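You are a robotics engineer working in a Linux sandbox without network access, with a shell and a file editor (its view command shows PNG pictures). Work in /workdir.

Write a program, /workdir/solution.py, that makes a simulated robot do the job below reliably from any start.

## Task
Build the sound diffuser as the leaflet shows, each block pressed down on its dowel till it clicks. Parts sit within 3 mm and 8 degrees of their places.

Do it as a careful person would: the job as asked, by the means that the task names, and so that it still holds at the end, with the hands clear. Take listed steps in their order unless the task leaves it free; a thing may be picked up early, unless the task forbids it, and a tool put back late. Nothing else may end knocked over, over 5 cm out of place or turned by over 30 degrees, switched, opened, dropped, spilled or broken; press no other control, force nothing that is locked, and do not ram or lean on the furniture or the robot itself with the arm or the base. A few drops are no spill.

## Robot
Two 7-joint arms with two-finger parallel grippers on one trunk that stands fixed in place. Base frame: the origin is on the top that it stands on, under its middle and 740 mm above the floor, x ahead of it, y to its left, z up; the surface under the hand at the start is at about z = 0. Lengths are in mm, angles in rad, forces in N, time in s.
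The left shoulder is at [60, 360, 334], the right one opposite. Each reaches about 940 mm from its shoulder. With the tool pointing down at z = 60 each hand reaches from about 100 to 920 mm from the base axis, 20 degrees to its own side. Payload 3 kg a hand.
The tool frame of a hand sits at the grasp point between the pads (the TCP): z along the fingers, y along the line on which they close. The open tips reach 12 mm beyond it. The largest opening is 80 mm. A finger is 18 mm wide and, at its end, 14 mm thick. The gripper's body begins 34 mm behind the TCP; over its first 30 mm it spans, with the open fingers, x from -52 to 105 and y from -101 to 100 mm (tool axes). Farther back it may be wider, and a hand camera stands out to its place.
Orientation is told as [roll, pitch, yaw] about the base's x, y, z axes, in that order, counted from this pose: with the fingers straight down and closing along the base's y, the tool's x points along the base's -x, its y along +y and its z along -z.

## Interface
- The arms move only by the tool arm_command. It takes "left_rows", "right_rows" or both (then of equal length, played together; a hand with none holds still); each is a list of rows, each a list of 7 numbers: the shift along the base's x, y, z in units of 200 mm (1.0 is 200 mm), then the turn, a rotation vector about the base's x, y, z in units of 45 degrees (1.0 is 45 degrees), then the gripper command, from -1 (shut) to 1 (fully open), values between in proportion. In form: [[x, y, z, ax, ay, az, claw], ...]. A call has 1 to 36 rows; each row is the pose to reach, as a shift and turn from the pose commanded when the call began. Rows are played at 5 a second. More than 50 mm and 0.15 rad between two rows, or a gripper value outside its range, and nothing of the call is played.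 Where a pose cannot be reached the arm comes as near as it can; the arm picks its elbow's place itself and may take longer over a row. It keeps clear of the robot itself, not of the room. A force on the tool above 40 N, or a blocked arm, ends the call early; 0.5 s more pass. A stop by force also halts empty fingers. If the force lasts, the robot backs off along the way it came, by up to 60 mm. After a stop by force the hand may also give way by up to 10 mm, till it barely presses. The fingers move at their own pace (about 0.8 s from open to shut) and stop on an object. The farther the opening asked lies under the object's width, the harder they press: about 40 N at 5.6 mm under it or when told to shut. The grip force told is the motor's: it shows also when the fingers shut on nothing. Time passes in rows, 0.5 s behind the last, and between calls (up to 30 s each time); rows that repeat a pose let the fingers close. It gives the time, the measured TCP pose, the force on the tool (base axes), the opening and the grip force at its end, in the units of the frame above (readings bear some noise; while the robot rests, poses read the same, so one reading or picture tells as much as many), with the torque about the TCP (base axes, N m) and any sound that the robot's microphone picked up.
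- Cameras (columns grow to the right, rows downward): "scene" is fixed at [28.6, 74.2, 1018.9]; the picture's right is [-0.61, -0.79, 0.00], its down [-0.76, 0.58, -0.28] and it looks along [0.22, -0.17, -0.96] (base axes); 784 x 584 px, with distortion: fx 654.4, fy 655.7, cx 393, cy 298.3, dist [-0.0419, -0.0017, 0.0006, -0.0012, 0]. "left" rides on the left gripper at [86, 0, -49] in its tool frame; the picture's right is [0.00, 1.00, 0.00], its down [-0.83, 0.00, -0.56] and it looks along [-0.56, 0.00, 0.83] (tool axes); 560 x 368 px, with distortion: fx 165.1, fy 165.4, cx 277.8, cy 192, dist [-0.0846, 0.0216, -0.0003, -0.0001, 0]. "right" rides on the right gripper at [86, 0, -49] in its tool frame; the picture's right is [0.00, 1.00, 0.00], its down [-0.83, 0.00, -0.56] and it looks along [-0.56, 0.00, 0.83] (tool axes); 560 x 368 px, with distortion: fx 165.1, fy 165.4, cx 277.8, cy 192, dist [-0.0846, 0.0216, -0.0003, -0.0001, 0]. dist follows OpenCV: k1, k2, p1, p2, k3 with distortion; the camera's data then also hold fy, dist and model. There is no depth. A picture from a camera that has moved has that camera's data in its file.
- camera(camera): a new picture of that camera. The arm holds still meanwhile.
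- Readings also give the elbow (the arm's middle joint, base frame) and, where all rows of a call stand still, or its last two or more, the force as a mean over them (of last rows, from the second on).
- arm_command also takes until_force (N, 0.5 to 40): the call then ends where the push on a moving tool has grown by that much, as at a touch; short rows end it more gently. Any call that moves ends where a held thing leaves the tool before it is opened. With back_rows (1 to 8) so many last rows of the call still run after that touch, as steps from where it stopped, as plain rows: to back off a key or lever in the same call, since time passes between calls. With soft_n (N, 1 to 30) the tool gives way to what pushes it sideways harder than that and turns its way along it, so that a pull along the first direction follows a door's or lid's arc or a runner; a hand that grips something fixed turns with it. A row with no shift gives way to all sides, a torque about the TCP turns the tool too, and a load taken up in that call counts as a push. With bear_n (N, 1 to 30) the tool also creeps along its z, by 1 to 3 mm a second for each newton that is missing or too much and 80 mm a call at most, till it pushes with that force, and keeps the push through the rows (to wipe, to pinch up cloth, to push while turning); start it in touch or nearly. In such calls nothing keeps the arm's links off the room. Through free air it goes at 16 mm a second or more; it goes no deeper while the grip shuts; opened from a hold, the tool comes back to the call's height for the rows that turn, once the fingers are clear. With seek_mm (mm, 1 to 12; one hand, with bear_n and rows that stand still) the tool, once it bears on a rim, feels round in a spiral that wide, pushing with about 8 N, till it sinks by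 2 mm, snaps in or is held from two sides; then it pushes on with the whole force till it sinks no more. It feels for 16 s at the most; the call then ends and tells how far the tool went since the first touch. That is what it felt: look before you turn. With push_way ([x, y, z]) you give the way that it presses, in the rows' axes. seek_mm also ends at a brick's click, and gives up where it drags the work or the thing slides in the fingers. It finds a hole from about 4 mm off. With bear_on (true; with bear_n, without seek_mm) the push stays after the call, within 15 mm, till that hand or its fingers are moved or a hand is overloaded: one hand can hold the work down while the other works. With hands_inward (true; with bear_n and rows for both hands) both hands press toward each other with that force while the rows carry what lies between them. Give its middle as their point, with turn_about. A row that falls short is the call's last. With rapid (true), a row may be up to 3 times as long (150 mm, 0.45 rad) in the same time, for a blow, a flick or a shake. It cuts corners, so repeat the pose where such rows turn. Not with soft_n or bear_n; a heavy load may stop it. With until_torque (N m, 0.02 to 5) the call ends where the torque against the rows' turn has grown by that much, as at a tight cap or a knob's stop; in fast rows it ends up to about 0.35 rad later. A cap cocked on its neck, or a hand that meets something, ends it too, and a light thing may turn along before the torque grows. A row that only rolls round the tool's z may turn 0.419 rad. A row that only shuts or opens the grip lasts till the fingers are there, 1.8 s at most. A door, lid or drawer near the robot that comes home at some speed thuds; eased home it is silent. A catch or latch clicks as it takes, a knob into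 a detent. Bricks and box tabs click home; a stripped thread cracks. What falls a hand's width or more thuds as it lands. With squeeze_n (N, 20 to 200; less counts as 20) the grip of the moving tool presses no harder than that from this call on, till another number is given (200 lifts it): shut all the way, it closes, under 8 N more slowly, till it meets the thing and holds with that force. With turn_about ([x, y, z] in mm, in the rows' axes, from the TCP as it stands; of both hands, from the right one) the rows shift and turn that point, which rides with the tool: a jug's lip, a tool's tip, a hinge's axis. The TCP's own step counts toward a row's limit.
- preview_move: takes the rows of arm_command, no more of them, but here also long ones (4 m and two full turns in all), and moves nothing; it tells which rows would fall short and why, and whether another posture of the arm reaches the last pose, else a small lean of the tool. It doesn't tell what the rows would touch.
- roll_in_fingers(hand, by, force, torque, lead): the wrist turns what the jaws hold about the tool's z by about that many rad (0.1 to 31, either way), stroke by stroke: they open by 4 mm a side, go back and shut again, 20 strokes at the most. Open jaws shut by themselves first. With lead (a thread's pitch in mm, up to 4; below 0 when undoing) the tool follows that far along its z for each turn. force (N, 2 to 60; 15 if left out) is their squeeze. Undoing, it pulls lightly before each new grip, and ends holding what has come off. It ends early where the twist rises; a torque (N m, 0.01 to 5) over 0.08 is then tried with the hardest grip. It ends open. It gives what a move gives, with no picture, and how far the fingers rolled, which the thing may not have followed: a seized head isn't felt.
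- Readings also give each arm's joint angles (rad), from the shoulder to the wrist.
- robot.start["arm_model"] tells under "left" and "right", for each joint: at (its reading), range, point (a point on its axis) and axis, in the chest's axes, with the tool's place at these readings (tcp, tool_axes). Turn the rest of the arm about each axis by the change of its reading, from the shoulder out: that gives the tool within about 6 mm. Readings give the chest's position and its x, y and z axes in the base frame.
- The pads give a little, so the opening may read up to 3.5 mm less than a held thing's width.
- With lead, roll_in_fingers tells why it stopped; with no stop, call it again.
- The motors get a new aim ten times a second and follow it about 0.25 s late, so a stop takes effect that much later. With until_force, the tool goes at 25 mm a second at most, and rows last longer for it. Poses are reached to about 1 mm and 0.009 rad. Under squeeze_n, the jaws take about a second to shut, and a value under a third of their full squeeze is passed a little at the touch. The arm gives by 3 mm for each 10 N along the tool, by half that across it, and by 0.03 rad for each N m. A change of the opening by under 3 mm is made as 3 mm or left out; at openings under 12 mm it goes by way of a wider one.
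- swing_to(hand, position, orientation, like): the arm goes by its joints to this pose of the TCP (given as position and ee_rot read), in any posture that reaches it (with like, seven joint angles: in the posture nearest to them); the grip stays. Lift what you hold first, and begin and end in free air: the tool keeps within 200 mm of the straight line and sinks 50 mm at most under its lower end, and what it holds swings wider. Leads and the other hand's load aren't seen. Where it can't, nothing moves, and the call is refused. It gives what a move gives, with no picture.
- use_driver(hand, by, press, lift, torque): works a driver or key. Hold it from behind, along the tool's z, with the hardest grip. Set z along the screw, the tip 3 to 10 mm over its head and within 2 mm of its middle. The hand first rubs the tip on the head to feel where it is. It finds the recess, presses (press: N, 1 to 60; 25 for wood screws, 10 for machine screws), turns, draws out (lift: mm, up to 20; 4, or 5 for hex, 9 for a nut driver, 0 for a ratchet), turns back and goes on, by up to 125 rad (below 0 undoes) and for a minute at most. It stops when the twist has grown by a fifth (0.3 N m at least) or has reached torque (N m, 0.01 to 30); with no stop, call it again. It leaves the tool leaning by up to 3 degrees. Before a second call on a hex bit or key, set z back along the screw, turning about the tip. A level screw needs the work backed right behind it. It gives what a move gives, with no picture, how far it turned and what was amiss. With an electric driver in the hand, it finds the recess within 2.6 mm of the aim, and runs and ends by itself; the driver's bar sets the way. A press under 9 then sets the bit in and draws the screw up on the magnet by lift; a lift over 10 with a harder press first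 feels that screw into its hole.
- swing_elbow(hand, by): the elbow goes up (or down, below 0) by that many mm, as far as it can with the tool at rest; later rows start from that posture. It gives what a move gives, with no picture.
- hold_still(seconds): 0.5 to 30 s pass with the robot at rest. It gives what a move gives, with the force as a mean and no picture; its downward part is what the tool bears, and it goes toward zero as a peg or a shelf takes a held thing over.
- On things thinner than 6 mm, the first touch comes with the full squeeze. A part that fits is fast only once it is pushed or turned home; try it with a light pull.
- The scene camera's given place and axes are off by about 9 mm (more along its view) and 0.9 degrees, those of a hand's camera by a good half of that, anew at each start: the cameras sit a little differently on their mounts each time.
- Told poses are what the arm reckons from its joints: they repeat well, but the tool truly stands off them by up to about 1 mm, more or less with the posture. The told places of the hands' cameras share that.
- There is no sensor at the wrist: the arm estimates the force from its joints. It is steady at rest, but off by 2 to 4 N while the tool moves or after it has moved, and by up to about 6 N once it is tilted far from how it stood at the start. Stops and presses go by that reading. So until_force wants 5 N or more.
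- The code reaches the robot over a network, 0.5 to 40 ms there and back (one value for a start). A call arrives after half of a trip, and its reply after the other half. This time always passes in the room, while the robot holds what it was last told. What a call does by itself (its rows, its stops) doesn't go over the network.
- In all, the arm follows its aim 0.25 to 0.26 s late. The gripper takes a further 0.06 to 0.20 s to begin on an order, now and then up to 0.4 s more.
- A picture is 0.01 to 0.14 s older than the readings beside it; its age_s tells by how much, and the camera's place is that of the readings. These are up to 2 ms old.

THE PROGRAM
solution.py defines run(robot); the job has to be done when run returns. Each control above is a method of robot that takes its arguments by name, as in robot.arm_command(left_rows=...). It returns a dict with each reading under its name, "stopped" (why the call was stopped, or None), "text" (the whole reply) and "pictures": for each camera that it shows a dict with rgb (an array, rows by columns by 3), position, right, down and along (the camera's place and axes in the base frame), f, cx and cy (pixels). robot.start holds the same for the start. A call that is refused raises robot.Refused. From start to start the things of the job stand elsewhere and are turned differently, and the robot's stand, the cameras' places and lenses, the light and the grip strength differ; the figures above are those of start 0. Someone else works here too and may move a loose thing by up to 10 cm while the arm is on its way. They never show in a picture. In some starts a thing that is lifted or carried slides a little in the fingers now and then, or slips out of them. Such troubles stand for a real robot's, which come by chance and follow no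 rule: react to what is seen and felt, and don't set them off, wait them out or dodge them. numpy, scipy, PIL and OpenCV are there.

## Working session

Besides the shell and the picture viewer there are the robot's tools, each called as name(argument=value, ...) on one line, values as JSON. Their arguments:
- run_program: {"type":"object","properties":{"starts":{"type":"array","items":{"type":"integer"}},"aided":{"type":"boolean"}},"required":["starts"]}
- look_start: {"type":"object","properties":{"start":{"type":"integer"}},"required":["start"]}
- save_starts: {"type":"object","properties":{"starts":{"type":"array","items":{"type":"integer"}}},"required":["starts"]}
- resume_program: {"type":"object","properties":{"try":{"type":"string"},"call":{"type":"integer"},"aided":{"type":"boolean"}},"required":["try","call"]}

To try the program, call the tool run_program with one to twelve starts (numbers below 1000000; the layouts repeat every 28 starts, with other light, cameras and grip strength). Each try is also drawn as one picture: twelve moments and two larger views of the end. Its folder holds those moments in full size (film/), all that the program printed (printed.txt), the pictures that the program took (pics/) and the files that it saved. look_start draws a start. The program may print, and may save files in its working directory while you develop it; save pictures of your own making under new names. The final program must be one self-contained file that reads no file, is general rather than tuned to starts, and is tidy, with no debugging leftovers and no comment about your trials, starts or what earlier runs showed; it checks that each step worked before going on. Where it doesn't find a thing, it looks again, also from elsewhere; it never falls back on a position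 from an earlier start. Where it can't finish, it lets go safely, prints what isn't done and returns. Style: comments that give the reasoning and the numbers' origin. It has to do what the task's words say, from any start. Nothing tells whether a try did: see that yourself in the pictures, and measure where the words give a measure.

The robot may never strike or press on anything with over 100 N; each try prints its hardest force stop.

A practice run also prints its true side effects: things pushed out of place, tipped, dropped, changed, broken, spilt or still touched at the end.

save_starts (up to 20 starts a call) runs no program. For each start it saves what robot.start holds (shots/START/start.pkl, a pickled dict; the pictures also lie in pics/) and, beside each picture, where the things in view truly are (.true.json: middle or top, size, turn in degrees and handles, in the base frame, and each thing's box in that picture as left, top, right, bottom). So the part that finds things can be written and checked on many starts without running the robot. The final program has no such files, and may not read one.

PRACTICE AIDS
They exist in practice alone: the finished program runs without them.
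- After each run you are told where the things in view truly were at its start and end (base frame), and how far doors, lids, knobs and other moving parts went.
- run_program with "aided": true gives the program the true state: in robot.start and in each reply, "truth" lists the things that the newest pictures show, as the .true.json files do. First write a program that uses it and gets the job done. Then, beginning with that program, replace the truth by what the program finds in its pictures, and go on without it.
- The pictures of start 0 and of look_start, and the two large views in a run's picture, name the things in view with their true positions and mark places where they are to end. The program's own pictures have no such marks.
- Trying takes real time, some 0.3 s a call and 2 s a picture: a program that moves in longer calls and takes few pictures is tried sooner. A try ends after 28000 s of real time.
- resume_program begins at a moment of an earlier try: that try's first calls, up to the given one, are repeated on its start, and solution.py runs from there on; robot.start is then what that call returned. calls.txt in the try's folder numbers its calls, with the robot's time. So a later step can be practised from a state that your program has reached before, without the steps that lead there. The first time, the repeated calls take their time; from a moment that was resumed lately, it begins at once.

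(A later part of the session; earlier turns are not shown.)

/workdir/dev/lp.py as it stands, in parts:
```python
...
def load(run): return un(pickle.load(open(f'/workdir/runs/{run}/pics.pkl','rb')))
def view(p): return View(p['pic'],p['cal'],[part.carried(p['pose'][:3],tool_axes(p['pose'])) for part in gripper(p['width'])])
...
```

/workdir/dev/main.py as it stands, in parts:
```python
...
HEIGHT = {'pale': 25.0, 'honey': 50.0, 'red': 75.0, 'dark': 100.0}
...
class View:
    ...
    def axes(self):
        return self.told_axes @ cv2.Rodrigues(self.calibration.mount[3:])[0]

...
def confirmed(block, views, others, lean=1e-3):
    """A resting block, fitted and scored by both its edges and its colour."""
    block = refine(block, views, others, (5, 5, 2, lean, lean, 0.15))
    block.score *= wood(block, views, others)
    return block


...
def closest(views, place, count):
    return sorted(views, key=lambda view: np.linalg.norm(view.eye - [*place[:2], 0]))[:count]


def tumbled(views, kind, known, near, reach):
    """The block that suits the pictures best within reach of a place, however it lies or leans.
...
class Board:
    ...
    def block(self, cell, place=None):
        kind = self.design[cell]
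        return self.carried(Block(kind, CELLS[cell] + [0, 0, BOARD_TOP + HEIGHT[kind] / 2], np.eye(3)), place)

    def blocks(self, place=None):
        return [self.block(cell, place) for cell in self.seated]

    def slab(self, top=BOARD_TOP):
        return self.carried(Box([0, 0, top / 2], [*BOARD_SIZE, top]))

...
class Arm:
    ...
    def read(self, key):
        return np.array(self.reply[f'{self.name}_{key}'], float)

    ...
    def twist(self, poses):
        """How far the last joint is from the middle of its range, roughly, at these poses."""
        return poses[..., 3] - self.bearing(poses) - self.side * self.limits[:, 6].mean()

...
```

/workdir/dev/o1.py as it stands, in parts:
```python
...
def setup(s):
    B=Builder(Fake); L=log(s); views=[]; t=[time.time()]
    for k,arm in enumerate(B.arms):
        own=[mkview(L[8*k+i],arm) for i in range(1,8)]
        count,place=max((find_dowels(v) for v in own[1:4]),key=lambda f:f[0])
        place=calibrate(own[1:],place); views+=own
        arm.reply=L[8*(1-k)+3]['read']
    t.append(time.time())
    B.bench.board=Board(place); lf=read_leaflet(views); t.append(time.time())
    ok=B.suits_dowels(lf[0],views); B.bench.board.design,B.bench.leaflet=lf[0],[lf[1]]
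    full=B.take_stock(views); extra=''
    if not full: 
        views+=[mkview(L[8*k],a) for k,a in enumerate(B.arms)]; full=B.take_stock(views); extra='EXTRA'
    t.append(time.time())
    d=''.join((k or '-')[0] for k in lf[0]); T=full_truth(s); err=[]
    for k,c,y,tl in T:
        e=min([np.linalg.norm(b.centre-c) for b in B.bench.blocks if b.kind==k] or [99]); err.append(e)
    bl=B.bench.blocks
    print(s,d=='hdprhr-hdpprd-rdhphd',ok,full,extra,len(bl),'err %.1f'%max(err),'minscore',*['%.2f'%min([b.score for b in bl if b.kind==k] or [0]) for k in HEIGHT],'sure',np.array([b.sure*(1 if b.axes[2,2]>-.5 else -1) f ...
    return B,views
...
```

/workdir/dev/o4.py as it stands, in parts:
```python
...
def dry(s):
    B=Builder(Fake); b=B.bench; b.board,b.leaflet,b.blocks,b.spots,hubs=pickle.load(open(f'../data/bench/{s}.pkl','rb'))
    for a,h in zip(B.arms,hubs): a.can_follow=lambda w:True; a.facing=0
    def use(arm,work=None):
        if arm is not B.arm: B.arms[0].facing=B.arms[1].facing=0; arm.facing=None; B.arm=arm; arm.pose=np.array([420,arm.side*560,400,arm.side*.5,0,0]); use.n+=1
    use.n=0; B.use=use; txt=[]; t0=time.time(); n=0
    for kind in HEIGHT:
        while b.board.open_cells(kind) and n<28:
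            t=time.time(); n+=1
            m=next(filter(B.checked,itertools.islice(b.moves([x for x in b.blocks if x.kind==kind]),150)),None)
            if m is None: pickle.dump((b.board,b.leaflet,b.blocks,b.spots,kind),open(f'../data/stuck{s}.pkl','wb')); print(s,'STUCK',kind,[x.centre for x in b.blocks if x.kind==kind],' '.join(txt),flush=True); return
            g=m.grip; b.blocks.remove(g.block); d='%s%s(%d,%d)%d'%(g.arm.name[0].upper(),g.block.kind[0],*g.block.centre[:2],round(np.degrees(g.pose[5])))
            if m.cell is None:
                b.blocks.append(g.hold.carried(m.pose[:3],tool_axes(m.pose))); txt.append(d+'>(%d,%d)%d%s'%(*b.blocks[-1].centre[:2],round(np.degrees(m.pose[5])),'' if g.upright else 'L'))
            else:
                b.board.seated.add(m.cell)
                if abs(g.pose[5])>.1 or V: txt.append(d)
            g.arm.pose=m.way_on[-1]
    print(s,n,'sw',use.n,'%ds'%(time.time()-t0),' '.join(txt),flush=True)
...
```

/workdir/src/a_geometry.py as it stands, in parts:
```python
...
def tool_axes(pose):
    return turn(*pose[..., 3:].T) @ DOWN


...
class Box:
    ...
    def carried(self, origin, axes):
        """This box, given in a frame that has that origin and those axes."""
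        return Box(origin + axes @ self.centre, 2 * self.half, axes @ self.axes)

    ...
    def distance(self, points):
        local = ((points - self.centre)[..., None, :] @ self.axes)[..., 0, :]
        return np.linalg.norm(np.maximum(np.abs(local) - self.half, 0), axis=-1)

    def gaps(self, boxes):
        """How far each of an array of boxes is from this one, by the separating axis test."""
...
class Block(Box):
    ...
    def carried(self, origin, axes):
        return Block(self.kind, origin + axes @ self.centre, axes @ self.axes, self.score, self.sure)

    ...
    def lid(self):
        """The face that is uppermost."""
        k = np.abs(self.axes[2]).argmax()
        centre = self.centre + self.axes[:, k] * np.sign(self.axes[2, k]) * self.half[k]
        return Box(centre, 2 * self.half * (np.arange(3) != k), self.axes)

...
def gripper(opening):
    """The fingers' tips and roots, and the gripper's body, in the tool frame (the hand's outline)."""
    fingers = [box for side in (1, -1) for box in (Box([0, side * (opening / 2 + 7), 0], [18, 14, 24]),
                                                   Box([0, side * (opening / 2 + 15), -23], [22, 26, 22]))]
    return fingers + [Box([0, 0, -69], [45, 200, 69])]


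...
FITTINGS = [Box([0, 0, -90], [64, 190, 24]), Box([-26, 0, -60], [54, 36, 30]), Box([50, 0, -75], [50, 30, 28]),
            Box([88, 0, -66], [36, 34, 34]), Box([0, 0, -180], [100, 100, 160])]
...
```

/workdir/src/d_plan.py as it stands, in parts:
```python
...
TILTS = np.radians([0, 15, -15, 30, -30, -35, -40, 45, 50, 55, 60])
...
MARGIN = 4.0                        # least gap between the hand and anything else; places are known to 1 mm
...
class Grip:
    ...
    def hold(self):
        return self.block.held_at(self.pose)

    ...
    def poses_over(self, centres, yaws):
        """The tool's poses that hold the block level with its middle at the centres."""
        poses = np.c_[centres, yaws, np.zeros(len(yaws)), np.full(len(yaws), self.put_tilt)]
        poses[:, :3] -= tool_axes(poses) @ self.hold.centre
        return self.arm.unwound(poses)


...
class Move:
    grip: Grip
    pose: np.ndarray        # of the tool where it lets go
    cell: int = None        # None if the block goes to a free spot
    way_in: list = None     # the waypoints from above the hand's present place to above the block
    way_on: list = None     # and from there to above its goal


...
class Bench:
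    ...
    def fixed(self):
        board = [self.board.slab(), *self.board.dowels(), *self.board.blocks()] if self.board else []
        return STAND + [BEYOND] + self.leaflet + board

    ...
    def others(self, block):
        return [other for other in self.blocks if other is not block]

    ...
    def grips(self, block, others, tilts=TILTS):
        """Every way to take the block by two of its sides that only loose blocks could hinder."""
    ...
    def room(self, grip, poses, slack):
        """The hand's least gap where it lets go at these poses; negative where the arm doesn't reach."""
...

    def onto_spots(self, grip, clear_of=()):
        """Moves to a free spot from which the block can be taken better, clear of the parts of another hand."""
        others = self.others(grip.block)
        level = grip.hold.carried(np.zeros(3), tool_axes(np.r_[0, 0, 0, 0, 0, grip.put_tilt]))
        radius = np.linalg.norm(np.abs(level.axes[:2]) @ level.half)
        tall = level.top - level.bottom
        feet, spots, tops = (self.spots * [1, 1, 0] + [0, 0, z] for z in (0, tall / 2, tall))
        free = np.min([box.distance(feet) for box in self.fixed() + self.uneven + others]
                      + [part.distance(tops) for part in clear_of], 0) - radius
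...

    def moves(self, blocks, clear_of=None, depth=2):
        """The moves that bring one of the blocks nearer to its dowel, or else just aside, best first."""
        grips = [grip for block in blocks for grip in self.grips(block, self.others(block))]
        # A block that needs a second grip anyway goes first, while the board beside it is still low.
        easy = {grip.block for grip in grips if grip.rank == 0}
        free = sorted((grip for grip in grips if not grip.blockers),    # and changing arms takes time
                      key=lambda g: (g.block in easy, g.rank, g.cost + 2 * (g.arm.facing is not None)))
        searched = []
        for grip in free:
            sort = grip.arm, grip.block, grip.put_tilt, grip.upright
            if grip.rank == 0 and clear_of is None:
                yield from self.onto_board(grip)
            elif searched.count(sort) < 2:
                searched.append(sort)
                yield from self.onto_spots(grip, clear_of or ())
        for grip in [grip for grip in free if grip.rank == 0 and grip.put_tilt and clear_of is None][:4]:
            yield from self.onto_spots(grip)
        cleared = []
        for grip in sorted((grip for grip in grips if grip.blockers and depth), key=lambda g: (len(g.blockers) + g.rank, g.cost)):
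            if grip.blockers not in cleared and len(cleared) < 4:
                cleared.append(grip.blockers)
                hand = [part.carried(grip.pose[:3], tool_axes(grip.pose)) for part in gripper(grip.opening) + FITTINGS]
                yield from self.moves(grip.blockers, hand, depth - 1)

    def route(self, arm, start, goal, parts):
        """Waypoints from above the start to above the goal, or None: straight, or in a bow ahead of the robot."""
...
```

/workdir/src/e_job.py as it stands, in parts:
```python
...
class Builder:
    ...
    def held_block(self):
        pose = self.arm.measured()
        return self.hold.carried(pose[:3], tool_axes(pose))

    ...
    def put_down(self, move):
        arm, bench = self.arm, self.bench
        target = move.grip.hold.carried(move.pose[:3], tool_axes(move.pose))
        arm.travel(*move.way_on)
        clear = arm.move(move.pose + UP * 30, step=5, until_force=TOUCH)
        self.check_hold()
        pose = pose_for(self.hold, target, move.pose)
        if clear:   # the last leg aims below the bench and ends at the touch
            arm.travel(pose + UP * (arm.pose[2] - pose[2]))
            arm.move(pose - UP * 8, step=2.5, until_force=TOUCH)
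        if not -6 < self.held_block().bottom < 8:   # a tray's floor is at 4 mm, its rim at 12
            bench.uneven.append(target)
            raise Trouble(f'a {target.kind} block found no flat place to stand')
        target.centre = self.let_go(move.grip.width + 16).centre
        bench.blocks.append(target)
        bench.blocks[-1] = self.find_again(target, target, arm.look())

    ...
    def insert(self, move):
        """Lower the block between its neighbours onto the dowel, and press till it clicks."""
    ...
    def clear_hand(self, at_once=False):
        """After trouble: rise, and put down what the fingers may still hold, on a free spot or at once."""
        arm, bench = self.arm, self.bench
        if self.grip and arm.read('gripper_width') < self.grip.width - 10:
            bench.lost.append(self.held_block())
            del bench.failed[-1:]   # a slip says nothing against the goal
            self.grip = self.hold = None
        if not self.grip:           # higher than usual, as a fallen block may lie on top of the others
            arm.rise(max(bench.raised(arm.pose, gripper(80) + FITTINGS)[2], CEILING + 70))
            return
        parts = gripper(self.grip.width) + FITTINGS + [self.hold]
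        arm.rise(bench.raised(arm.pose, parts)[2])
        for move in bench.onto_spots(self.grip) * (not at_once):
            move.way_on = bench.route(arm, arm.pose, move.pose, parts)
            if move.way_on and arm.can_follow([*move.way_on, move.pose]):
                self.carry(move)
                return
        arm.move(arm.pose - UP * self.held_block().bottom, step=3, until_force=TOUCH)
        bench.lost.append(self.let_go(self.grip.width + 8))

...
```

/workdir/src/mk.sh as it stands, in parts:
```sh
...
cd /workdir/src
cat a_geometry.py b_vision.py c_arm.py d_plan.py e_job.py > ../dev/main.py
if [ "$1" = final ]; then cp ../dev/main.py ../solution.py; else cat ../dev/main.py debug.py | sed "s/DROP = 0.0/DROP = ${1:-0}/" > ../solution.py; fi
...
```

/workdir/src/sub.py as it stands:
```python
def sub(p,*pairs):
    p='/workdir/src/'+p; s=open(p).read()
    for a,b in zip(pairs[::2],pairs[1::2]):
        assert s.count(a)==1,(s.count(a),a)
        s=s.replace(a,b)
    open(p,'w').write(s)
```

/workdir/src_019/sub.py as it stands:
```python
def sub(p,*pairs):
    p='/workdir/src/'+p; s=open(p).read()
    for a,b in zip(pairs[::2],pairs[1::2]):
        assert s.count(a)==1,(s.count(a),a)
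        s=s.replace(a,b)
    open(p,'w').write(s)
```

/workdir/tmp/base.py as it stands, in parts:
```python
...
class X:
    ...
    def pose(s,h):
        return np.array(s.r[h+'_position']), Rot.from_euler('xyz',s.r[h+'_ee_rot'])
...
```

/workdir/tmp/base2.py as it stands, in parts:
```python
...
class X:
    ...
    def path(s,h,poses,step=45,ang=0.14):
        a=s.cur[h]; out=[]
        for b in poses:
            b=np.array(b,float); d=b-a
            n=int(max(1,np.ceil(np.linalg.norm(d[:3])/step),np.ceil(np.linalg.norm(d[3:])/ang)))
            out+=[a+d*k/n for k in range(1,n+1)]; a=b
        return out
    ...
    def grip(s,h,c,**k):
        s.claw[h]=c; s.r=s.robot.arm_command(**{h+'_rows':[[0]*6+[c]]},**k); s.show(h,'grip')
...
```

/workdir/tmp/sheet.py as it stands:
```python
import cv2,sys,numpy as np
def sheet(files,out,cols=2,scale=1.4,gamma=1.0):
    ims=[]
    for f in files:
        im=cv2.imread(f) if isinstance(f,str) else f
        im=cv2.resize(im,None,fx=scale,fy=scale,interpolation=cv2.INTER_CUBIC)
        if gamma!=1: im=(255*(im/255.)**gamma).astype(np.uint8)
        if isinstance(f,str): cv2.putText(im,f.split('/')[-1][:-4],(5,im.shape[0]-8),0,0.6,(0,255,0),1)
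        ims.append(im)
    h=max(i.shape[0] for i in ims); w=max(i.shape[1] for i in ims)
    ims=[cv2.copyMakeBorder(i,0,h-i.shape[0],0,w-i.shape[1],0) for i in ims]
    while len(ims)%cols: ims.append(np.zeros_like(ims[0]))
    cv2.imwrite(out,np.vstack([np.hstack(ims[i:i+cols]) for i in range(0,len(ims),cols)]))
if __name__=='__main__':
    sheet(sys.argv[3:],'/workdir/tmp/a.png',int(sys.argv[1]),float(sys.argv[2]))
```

```bash
cd /workdir/dev; cat > g2.py <<'E'
import os
os.environ['OMP_NUM_THREADS']=os.environ['OPENBLAS_NUM_THREADS']='1'
from lp import *
import main,time
cv2.setNumThreads(1)
main.WEIGHT=float(sys.argv[1]); reach=float(sys.argv[2])
rng=np.random.default_rng(1)
def lean(b): return np.degrees(np.arccos(min(1,np.abs(b.axes[2]).max())))
for r in sys.argv[3:]:
    P=load(r); k=next(i for i,p in enumerate(P) if p['by']=='pick'); p=P[k]
    VV=[view(q) for q in P[:k] if q['by']=='look_from']
    for kind in HEIGHT:
        B=[b for b in p['blocks'] if b.kind==kind]
        for b in [B[i] for i in rng.permutation(len(B))[:2 if kind in('pale','dark') else 1]]:
            known=[o for o in p['blocks'] if o is not b]+[p['board'].slab()]+p['leaflet']
            t=time.time(); f=tumbled(VV,kind,known,b.centre+rng.normal(0,reach/3,3),reach)
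            ang=np.degrees(np.arccos(min(1,abs(f.axes[:,2]@b.axes[:,2]))))
            print(r,kind,b.centre.round(),'err %.1f ang %.0f lean %.0f'%(np.linalg.norm(f.centre-b.centre),ang,lean(f)),'score %.2f'%(f.score),'true %.2f'%confirmed(b,closest(VV,b.centre,6),known).score,'%.0fs'%(time.time()-t),'BAD'*int(np.linalg.norm(f.centre-b.centre)>4 or ang>8),flush=True)
E
(python g2.py 1.5 45 019_start0 019_start13 019_start7 > /tmp/o1.txt 2>&1 &); python g2.py 1.5 130 019_start0 019_start13 019_start7; cat /tmp/o1.txt
```

```text
019_start0 pale [ 210. -326.   16.] err 0.9 ang 1 lean 1 score 0.68 true 0.70 8s 
019_start0 pale [138. 232.  13.] err 1.6 ang 1 lean 1 score 0.78 true 0.77 8s 
019_start0 honey [286. 270.  29.] err 0.9 ang 1 lean 1 score 0.74 true 0.74 10s 
019_start0 red [ 285. -401.   41.] err 1.3 ang 0 lean 0 score 0.71 true 0.70 12s 
019_start0 dark [361. 269.  54.] err 2.1 ang 0 lean 0 score 0.70 true 0.70 14s 
019_start0 dark [ 360. -402.   52.] err 1.6 ang 0 lean 0 score 0.74 true 0.73 12s 
019_start13 pale [228. 359.  17.] err 1.5 ang 0 lean 0 score 0.55 true 0.55 8s 
019_start13 pale [214. 271.  16.] err 2.3 ang 1 lean 1 score 0.53 true 0.51 9s 
019_start13 honey [ 48. 185.  20.] err 2.8 ang 0 lean 0 score 0.59 true 0.59 8s 
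019_start13 red [285. 220.  42.] err 1.6 ang 1 lean 1 score 0.51 true 0.50 12s 
019_start13 dark [360. 370.  54.] err 8.6 ang 0 lean 0 score 0.41 true 0.48 12s BAD
019_start13 dark [ 362. -301.   51.] err 3.3 ang 0 lean 0 score 0.59 true 0.52 11s 
019_start7 pale [ 211. -326.   17.] err 1.8 ang 1 lean 1 score 0.70 true 0.67 8s 
019_start7 pale [ 53. 148.  14.] err 2.2 ang 1 lean 1 score 0.78 true 0.78 9s 
019_start7 honey [ 286. -250.   30.] err 0.6 ang 1 lean 1 score 0.76 true 0.75 10s 
019_start7 red [ 286. -325.   42.] err 0.5 ang 1 lean 1 score 0.78 true 0.77 8s 
019_start7 dark [360. 195.  54.] err 0.9 ang 1 lean 1 score 0.57 true 0.56 12s 
019_start7 dark [360. 120.  54.] err 2.1 ang 1 lean 1 score 0.63 true 0.61 11s 
019_start0 pale [ 210. -326.   16.] err 0.8 ang 1 lean 1 score 0.68 true 0.70 7s 
019_start0 pale [138. 232.  13.] err 1.5 ang 1 lean 1 score 0.78 true 0.77 6s 
019_start0 honey [286. 270.  29.] err 0.9 ang 1 lean 1 score 0.74 true 0.74 7s 
019_start0 red [ 285. -401.   41.] err 1.5 ang 0 lean 0 score 0.71 true 0.70 9s 
019_start0 dark [361. 269.  54.] err 2.1 ang 0 lean 0 score 0.70 true 0.70 11s 
019_start0 dark [ 360. -402.   52.] err 1.6 ang 0 lean 0 score 0.74 true 0.73 11s 
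019_start13 pale [228. 359.  17.] err 1.6 ang 0 lean 0 score 0.55 true 0.55 6s 
019_start13 pale [214. 271.  16.] err 1.9 ang 1 lean 1 score 0.53 true 0.51 6s 
019_start13 honey [ 48. 185.  20.] err 2.7 ang 0 lean 0 score 0.59 true 0.59 7s 
019_start13 red [285. 220.  42.] err 1.4 ang 1 lean 1 score 0.51 true 0.50 8s 
019_start13 dark [360. 370.  54.] err 6.1 ang 3 lean 3 score 0.46 true 0.48 10s BAD
019_start13 dark [ 362. -301.   51.] err 3.1 ang 0 lean 0 score 0.58 true 0.52 10s 
019_start7 pale [ 211. -326.   17.] err 1.1 ang 1 lean 1 score 0.70 true 0.67 6s 
019_start7 pale [ 53. 148.  14.] err 2.4 ang 1 lean 1 score 0.79 true 0.78 6s 
019_start7 honey [ 286. -250.   30.] err 0.6 ang 1 lean 1 score 0.76 true 0.75 7s 
019_start7 red [ 286. -325.   42.] err 0.6 ang 0 lean 1 score 0.78 true 0.77 8s 
019_start7 dark [360. 195.  54.] err 0.9 ang 1 lean 1 score 0.57 true 0.56 10s 
019_start7 dark [360. 120.  54.] err 1.9 ang 1 lean 1 score 0.63 true 0.61 8s 
```

```bash
cd /workdir/dev; sed -i 's/for a,h in zip(B.arms,hubs): /for a in B.arms: /' o4.py; sed -i "s/    full=B.take_stock(views); extra=''/    B.list_blocks(views); full=not any(B.bench.lacks(k) for k in HEIGHT); extra=''; B.search=lambda k,v,iv: iv.append(0); B.use=lambda *a:0; B.look_from=lambda *a:[]; B.survey(views)/; /    if not full: /d; /views+=\[mkview(L\[8\*k\],a)/d" o1.py; (python o1.py 0 1 2 3 > /tmp/o1.txt 2>&1; python o4.py 0 1 2 3 >> /tmp/o1.txt 2>&1) & python o1.py 4 5 6 7; python o4.py 4 5 6 7; wait; cat /tmp/o1.txt
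```

```text
4 True True True  18 err 1.4 minscore 0.67 0.71 0.62 0.56 sure [0.7] 1.5 270 [14.6  7.9 15.6]
5 True True True  18 err 2.1 minscore 0.59 0.58 0.56 0.49 sure [0.] 1.5 295 [13.1  7.3 15.2]
6 True True True  18 err 4.3 minscore 0.57 0.69 0.59 0.60 sure [] 1.5 319 [11.   7.2 14.7]
7 True True True  18 err 3.0 minscore 0.69 0.71 0.67 0.63 sure [] 1.6 428 [12.9  7.5 19. ]
4 STUCK honey [array([61.4, 90. , 20. ])] Lr(285,-325)0>(464,-296)0 Lp(210,-325)-15>(104,-116)-15 Lr(285,-400)0>(56,-128)0 Lh(210,-400)-15
Still running in the background as job /tmp/bash_jobs.1000/e69327b5e271 (pid 6391).
```

```bash
cat /tmp/bash_jobs.1000/e69327b5e271/stdout; cd /workdir/dev; cat > s1.py <<'E'
from o1 import *
s=int(sys.argv[1])
B=Builder(Fake); b=B.bench; b.board,b.leaflet,b.blocks,b.spots,kind=pickle.load(open(f'../data/stuck{s}.pkl','rb'))
for x in b.blocks: print(x.kind,x.centre,x.axes[:,2])
blk=[x for x in b.blocks if x.kind==kind][0]
G=b.grips(blk,b.others(blk))
for g in G[:12]:
    t=time.time(); M=b.onto_spots(g)
    print(g.arm.name,g.pose,g.put_tilt,g.rank,g.upright,len(g.blockers),'%.1f'%g.cost,[m.pose for m in M],'%.1f'%(time.time()-t))
    for m in M: print('   ',b.route(g.arm,g.pose,m.pose,gripper(g.width)+FITTINGS+[g.hold]) is not None)
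print(b.leaflet[0].centre, b.spots[::6,:2].tolist())
E
python s1.py 4
```

```text
4 True True True  18 err 1.4 minscore 0.67 0.71 0.62 0.56 sure [0.7] 1.5 270 [14.6  7.9 15.6]
5 True True True  18 err 2.1 minscore 0.59 0.58 0.56 0.49 sure [0.] 1.5 295 [13.1  7.3 15.2]
6 True True True  18 err 4.3 minscore 0.57 0.69 0.59 0.60 sure [] 1.5 319 [11.   7.2 14.7]
7 True True True  18 err 3.0 minscore 0.69 0.71 0.67 0.63 sure [] 1.6 428 [12.9  7.5 19. ]
4 STUCK honey [array([61.4, 90. , 20. ])] Lr(285,-325)0>(464,-296)0 Lp(210,-325)-15>(104,-116)-15 Lr(285,-400)0>(56,-128)0 Lh(210,-400)-15
5 22 sw 7 51s Lr(285,-325)0>(500,148)0 Lp(210,-325)-15>(512,255)-15 Rh(234,102)50>(128,148)-40 Rh(290,194)15 Lr(285,-400)0>(464,244)0 Lh(210,-400)-15 Ld(360,-400)-15
6 22 sw 4 44s Rp(130,236)45>(548,196)45 Lr(285,-325)0>(464,172)0 Lp(210,-326)-15>(104,-164)-15 Lr(285,-400)0>(464,280)0 Lh(210,-400)-15 Ld(361,-401)-15
7 22 sw 5 47s Lr(285,-325)0>(464,124)0 Lp(210,-325)-15>(416,-92)-15 Rd(360,194)0>(464,232)0 Lr(284,-400)0>(548,172)0 Lh(209,-400)-15 Ld(360,-400)-15
0 True True True  18 err 1.3 minscore 0.68 0.71 0.67 0.64 sure [0.8] 1.6 322 [14.8  6.9 15.9]
1 True True True  18 err 4.1 minscore 0.60 0.65 0.57 0.53 sure [1.5] 1.7 260 [13.2  7.2 13.8]
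2 True True False  17 err 74.7 minscore 0.58 0.56 0.62 0.57 sure [] 2.1 288 [13.4  7.3 16.2]
3 True True True  18 err 2.2 minscore 0.61 0.71 0.65 0.57 sure [0.4] 1.5 299 [12.5  7.4 18.2]
0 23 sw 7 76s Rp(137,232)-15 Lr(285,-325)0>(464,-284)0 Lp(209,-325)-15>(80,-128)-15 Rh(130,97)0>(524,-368)0L Rh(524,-368)-30>(524,-368)60 Rh(285,194)15 Lr(284,-401)0>(548,316)0 Lh(209,-400)-15 Ld(360,-401)-15
1 23 sw 9 57s Lr(285,-324)0>(464,-320)0 Lp(210,-325)-15>(104,-152)-15 Rh(40,149)50>(128,160)-40 Rd(360,194)0>(464,280)0 Lr(285,-400)0>(548,316)0 Lh(210,-400)-15 Rd(360,-327)15 Rd(361,-400)15
2 STUCK dark [] Rp(44,223)-15 Rr(285,220)0>(464,304)0 Rh(285,295)-15 Ld(360,295)15
3 23 sw 6 60s Lr(284,-326)0>(464,220)0 Lp(209,-326)-15>(92,-128)-15 Rh(46,144)0>(128,160)0L Rh(128,160)-30>(524,-368)60 Rh(524,-368)-15 Rh(285,194)15 Lr(285,-401)0>(548,280)0 Lh(209,-401)-15 Ld(360,-401)-15
dark [ 360.6 -326.1   53.3] [-0.  0.  1.]
dark [364.4 273.6  54.4] [ 0. -0.  1.]
dark [369.3 123.9  53.5] [-0.  0.  1.]
dark [ 361.3 -400.7   53.4] [-0.  0.  1.]
dark [366.9 198.8  54. ] [-0. -0.  1.]
red [294.4 121.7  41.1] [0. 0. 1.]
red [ 360.2 -250.5   41.8] [-0.  0.  1.]
honey [61.4 90.  20. ] [-0.5 -0.9  0. ]
red [ 464.  -296.    37.5] [-0.  0.  1.]
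red [  56.  -128.    37.5] [-0. -0.  1.]
right [62.1 91.2 32.5  4.2  0.  -0.5] -0.5235987755982988 2 False 0 4.5 [] 6.4
right [ 69.3 103.6  32.8   4.2   0.   -0.3] -0.2617993877991494 2 False 0 6.0 [] 16.2
right [62.1 91.2 38.5  4.2  0.  -0.5] -0.5235987755982988 2 False 0 6.0 [] 8.8
right [62.1 91.2 32.5  4.2  0.  -0.5] -0.5235987755982988 2 False 0 6.0 [] 8.1
right [ 69.3 103.6  32.8   4.2   0.   -0.3] -0.2617993877991494 2 False 0 7.5 [] 14.3
right [62.1 91.2 38.5  4.2  0.  -0.5] -0.5235987755982988 2 False 0 7.5 [] 11.0
right [ 69.3 103.6  38.8   4.2   0.   -0.3] -0.2617993877991494 2 False 0 8.0 [] 16.3
right [ 69.3 103.6  38.8   4.2   0.   -0.3] -0.2617993877991494 2 False 0 9.5 [] 15.8
right [54.7 78.4 38.4  4.2  0.  -0.6] -0.6108652381980153 2 False 0 12.7 [] 5.4
right [54.7 78.4 32.4  4.2  0.  -0.6] -0.6108652381980153 2 False 0 13.4 [] 5.2
right [54.7 78.4 38.4  4.2  0.  -0.6] -0.6108652381980153 2 False 0 14.2 [] 7.0
right [54.7 78.4 32.4  4.2  0.  -0.6] -0.6108652381980153 2 False 0 14.9 [] 7.7
[528.5  12.7 124.1] [[56.0, -164.0], [56.0, -92.0], [68.0, -104.0], [80.0, -116.0], [92.0, -140.0], [92.0, -68.0], [104.0, -128.0], [104.0, -56.0], [116.0, -140.0], [116.0, -68.0], [116.0, 4.0], [116.0, 160.0], [128.0, -128.0], [128.0, -56.0], [128.0, 16.0], [128.0, 160.0], [140.0, -128.0], [140.0, -56.0], [140.0, 16.0], [140.0, 88.0], [224.0, 160.0], [236.0, -272.0], [236.0, 160.0], [248.0, -392.0], [248.0, 208.0], [272.0, -404.0], [284.0, -248.0], [356.0, -404.0], [440.0, -392.0], [440.0, -320.0], [452.0, -392.0], [452.0, -320.0], [452.0, -248.0], [464.0, -320.0], [464.0, 292.0], [476.0, -296.0], [488.0, -332.0], [488.0, -260.0], [500.0, -296.0], [512.0, -332.0], [512.0, -260.0], [524.0, -308.0], [536.0, -356.0], [536.0, -284.0], [548.0, -332.0]]
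```

```bash
cd /workdir/dev; cat > s2.py <<'E'
from o1 import *
s=int(sys.argv[1])
B=Builder(Fake); b=B.bench; b.board,b.leaflet,b.blocks,b.spots,kind=pickle.load(open(f'../data/stuck{s}.pkl','rb'))
blk=[x for x in b.blocks if x.kind==kind][0]; others=b.others(blk)
g=b.grips(blk,others)[0]
for spot in ([128,160],[140,88],[116,-30],[236,160],[248,208],[452,-392],[536,-356],[464,292],[272,-404],[236,-272]):
    poses=g.poses_over(np.tile(spot+[19],(12,1)).astype(float),np.arange(12)*np.pi/6); gaps=b.room(g,poses,16)
    out=[]
    for k in range(12):
        if gaps[k]>4:
            there=g.hold.carried(poses[k,:3],tool_axes(poses[k])); G=[a for a in b.grips(there,others,TILTS[np.abs(TILTS)>.5]) if a.upright]
            out.append('%d:%s'%(k,min([len(a.blockers) for a in G],default='-')))
    print(spot,gaps.round(),out,flush=True)
print(np.degrees(B.arms[0].limits))
E
python s2.py 4
```

```text
[128, 160] [ -1. -21. -48.  13.  10.  17.  13.  17.  -1.  -1.  -1.  -1.] ['3:-', '4:-', '5:-', '6:-', '7:-']
[140, 88] [-12. -91. -54. -25.  -4.  -6.   0.  11.  17.  -1.  -7. -29.] ['7:-', '8:-']
[116, -30] [-70. -42. -50. -21. -14. -24.  -3.   1. -26. -39. -47. -94.] []
[236, 160] [ -1.  -1. -20. -28. -16. -27. -14. -28. -16.   6.  -1.  -1.] ['9:1']
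[248, 208] [ -1. -18. -25.  -0. -37. -14. -27. -27. -19.  -3.  -1.  -1.] []
[452, -392] [-27. -23. -37. -29.  12.  11. -21. -11. -14. -30. -42. -32.] ['4:4', '5:3']
[536, -356] [ -6. -25.  -7.  14. -17. -62. -61. -62. -23. -16.  -4. -25.] ['3:-']
[464, 292] [-18. -42. -47. -37. -59. -58. -36.  -9.  -1.  -1. -31. -21.] []
[272, -404] [ -1.  -1.  -1. -18. -45. -20. -33. -20. -42. -24. -10.  -1.] []
[236, -272] [ -1.  -1.  -1.  -1.  -7. -20. -16. -11. -18.  -6.   1.  -1.] []
[[-164.  -99. -164.    6. -164.  -33. -209.]
 [ 164.   99.  164.  174.  164.  179.  119.]]
```

View /workdir/data/bench/4.png

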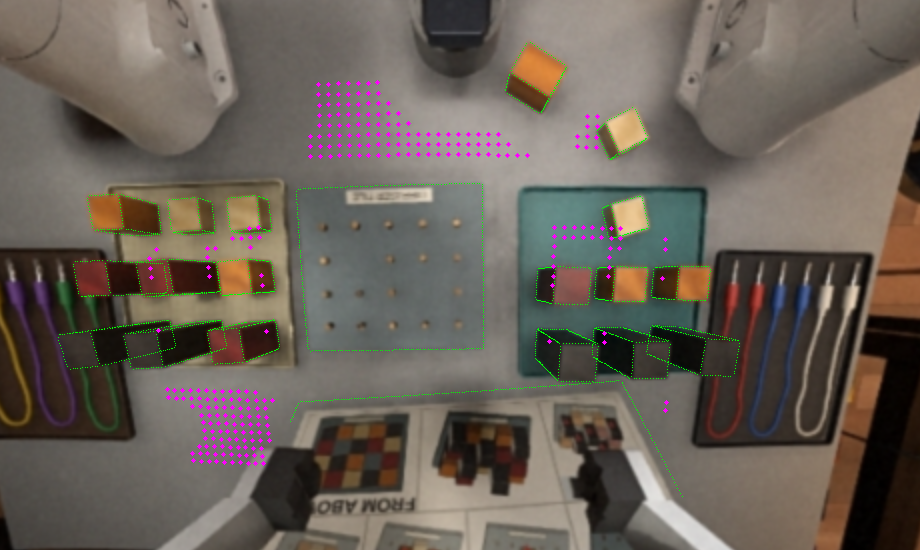

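```bash
cd /workdir/src; cat > /tmp/e5.py <<'E'
import sys; sys.path.insert(0,'/workdir/src')
from sub import sub
s=open('/workdir/src/d_plan.py').read()
a=s.index("    def onto_spots("); b=s.index("    def moves(")
s=s[:a]+'''    def resting_places(self, level, others, clear_of):
        """Where the middle of a level block could be: on up to 12 spots of the bench, then on 4 seated blocks."""
        radius, tall = np.linalg.norm(np.abs(level.axes[:2]) @ level.half), level.top - level.bottom
        lids = np.reshape([block.lid().centre for block in self.board.blocks() if clear_of is None], (-1, 3))
        for feet, count in ((self.spots * [1, 1, 0], 12), (lids, 4)):
            free = np.min([np.where(box.top > feet[:, 2] + 1, box.distance(feet), np.inf)
                           for box in self.fixed() + self.uneven + others]
                          + [part.distance(feet + [0, 0, tall]) for part in clear_of or []], 0) - radius
            # Room around a spot counts up to 50 mm, and a tall block wants more towards the board. Near the board
            # is better, too, but not between the arms' columns, where each arm is in the other's way.
            to_board = self.board.slab().distance(feet)
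            room = np.minimum(np.minimum(free, to_board - tall), 50)
            order = np.argsort(to_board / 15 + np.maximum(0, 130 - feet[:, 0]) / 3 - room)
            feet = feet[order[free[order] > 10]]
            while len(feet) and count:
                yield feet[0] + [0, 0, tall / 2]
                feet, count = feet[np.linalg.norm(feet - feet[0], axis=1) > 45], count - 1

    def onto_spots(self, grip, clear_of=None):
        """Moves to a place from which the block can be taken better, clear of the parts of another hand."""
        others = self.others(grip.block)
        level = grip.hold.carried(np.zeros(3), tool_axes(np.r_[0, 0, 0, 0, 0, grip.put_tilt]))
        # An upright block should then be free for an upright hand, a lying one for a hand that stands it up.
        # Failing that, it is a gain if a block that is awkward to get at can be taken from straight above.
        tilts, count = (TILTS[:1], 2) if grip.upright else (TILTS[np.abs(TILTS) > 0.5], 8)
        awkward = clear_of is not None or abs(grip.pose[5]) > 0.1
        good, fair = [], []
        for number, place in enumerate(self.resting_places(level, others, clear_of)):
            poses = grip.poses_over(np.tile(place, (12, 1)), np.arange(12) * np.pi / 6)
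            gaps = self.room(grip, poses, 16)
            costs = np.abs(grip.arm.twist(poses)) + np.abs(poses[:, 3] - grip.pose[3]) / 2 + np.maximum(0, 15 - gaps) / 2
            for k in [k for k in np.argsort(costs) if gaps[k] > MARGIN][:count]:
                there = grip.hold.carried(poses[k, :3], tool_axes(poses[k]))
                onward = [after for after in self.grips(there, others, tilts) if after.upright and not after.blockers]
                if onward:
                    good.append((number + costs[k] / 2 + onward[0].cost, Move(grip, poses[k])))
                elif awkward and len(fair) < 3 and any(not g.blockers for g in self.grips(there, others, TILTS[:1])):
                    fair.append(Move(grip, poses[k], detour=True))
            if len(good) > 3 or good and number > 10:
                break
        return [move for _, move in sorted(good, key=lambda entry: entry[0])][:3] + fair

'''+s[b:]
open('/workdir/src/d_plan.py','w').write(s)
sub('d_plan.py',"self.onto_spots(grip, clear_of or ())","self.onto_spots(grip, clear_of)",
"""    way_in: list = None ""","""    detour: bool = False    # whether it only makes the block easier to take, and doesn't bring it nearer to upright
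    way_in: list = None """)
sub('e_job.py',
"""        if not -6 < self.held_block().bottom < 8:   # a tray's floor is at 4 mm, its rim at 12""",
"""        if not -6 < self.held_block().bottom - target.bottom < 8:   # a tray's floor is at 4 mm, its rim at 12""",
"for move in bench.onto_spots(self.grip) * (not at_once):","for move in [] if at_once else bench.onto_spots(self.grip, clear_of=[]):")
E
python /tmp/e5.py; sed -n '/    def moves/,/def route/p' d_plan.py
```

```text
    def moves(self, blocks, clear_of=None, depth=2):
        """The moves that bring one of the blocks nearer to its dowel, or else just aside, best first."""
        grips = [grip for block in blocks for grip in self.grips(block, self.others(block))]
        # A block that needs a second grip anyway goes first, while the board beside it is still low.
        easy = {grip.block for grip in grips if grip.rank == 0}
        free = sorted((grip for grip in grips if not grip.blockers),    # and changing arms takes time
                      key=lambda g: (g.block in easy, g.rank, g.cost + 2 * (g.arm.facing is not None)))
        searched = []
        for grip in free:
            sort = grip.arm, grip.block, grip.put_tilt, grip.upright
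            if grip.rank == 0 and clear_of is None:
                yield from self.onto_board(grip)
            elif searched.count(sort) < 2:
                searched.append(sort)
                yield from self.onto_spots(grip, clear_of)
        for grip in [grip for grip in free if grip.rank == 0 and grip.put_tilt and clear_of is None][:4]:
            yield from self.onto_spots(grip)
        cleared = []
        for grip in sorted((grip for grip in grips if grip.blockers and depth), key=lambda g: (len(g.blockers) + g.rank, g.cost)):
            if grip.blockers not in cleared and len(cleared) < 4:
                cleared.append(grip.blockers)
                hand = [part.carried(grip.pose[:3], tool_axes(grip.pose)) for part in gripper(grip.opening) + FITTINGS]
                yield from self.moves(grip.blockers, hand, depth - 1)

    def route(self, arm, start, goal, parts):
```

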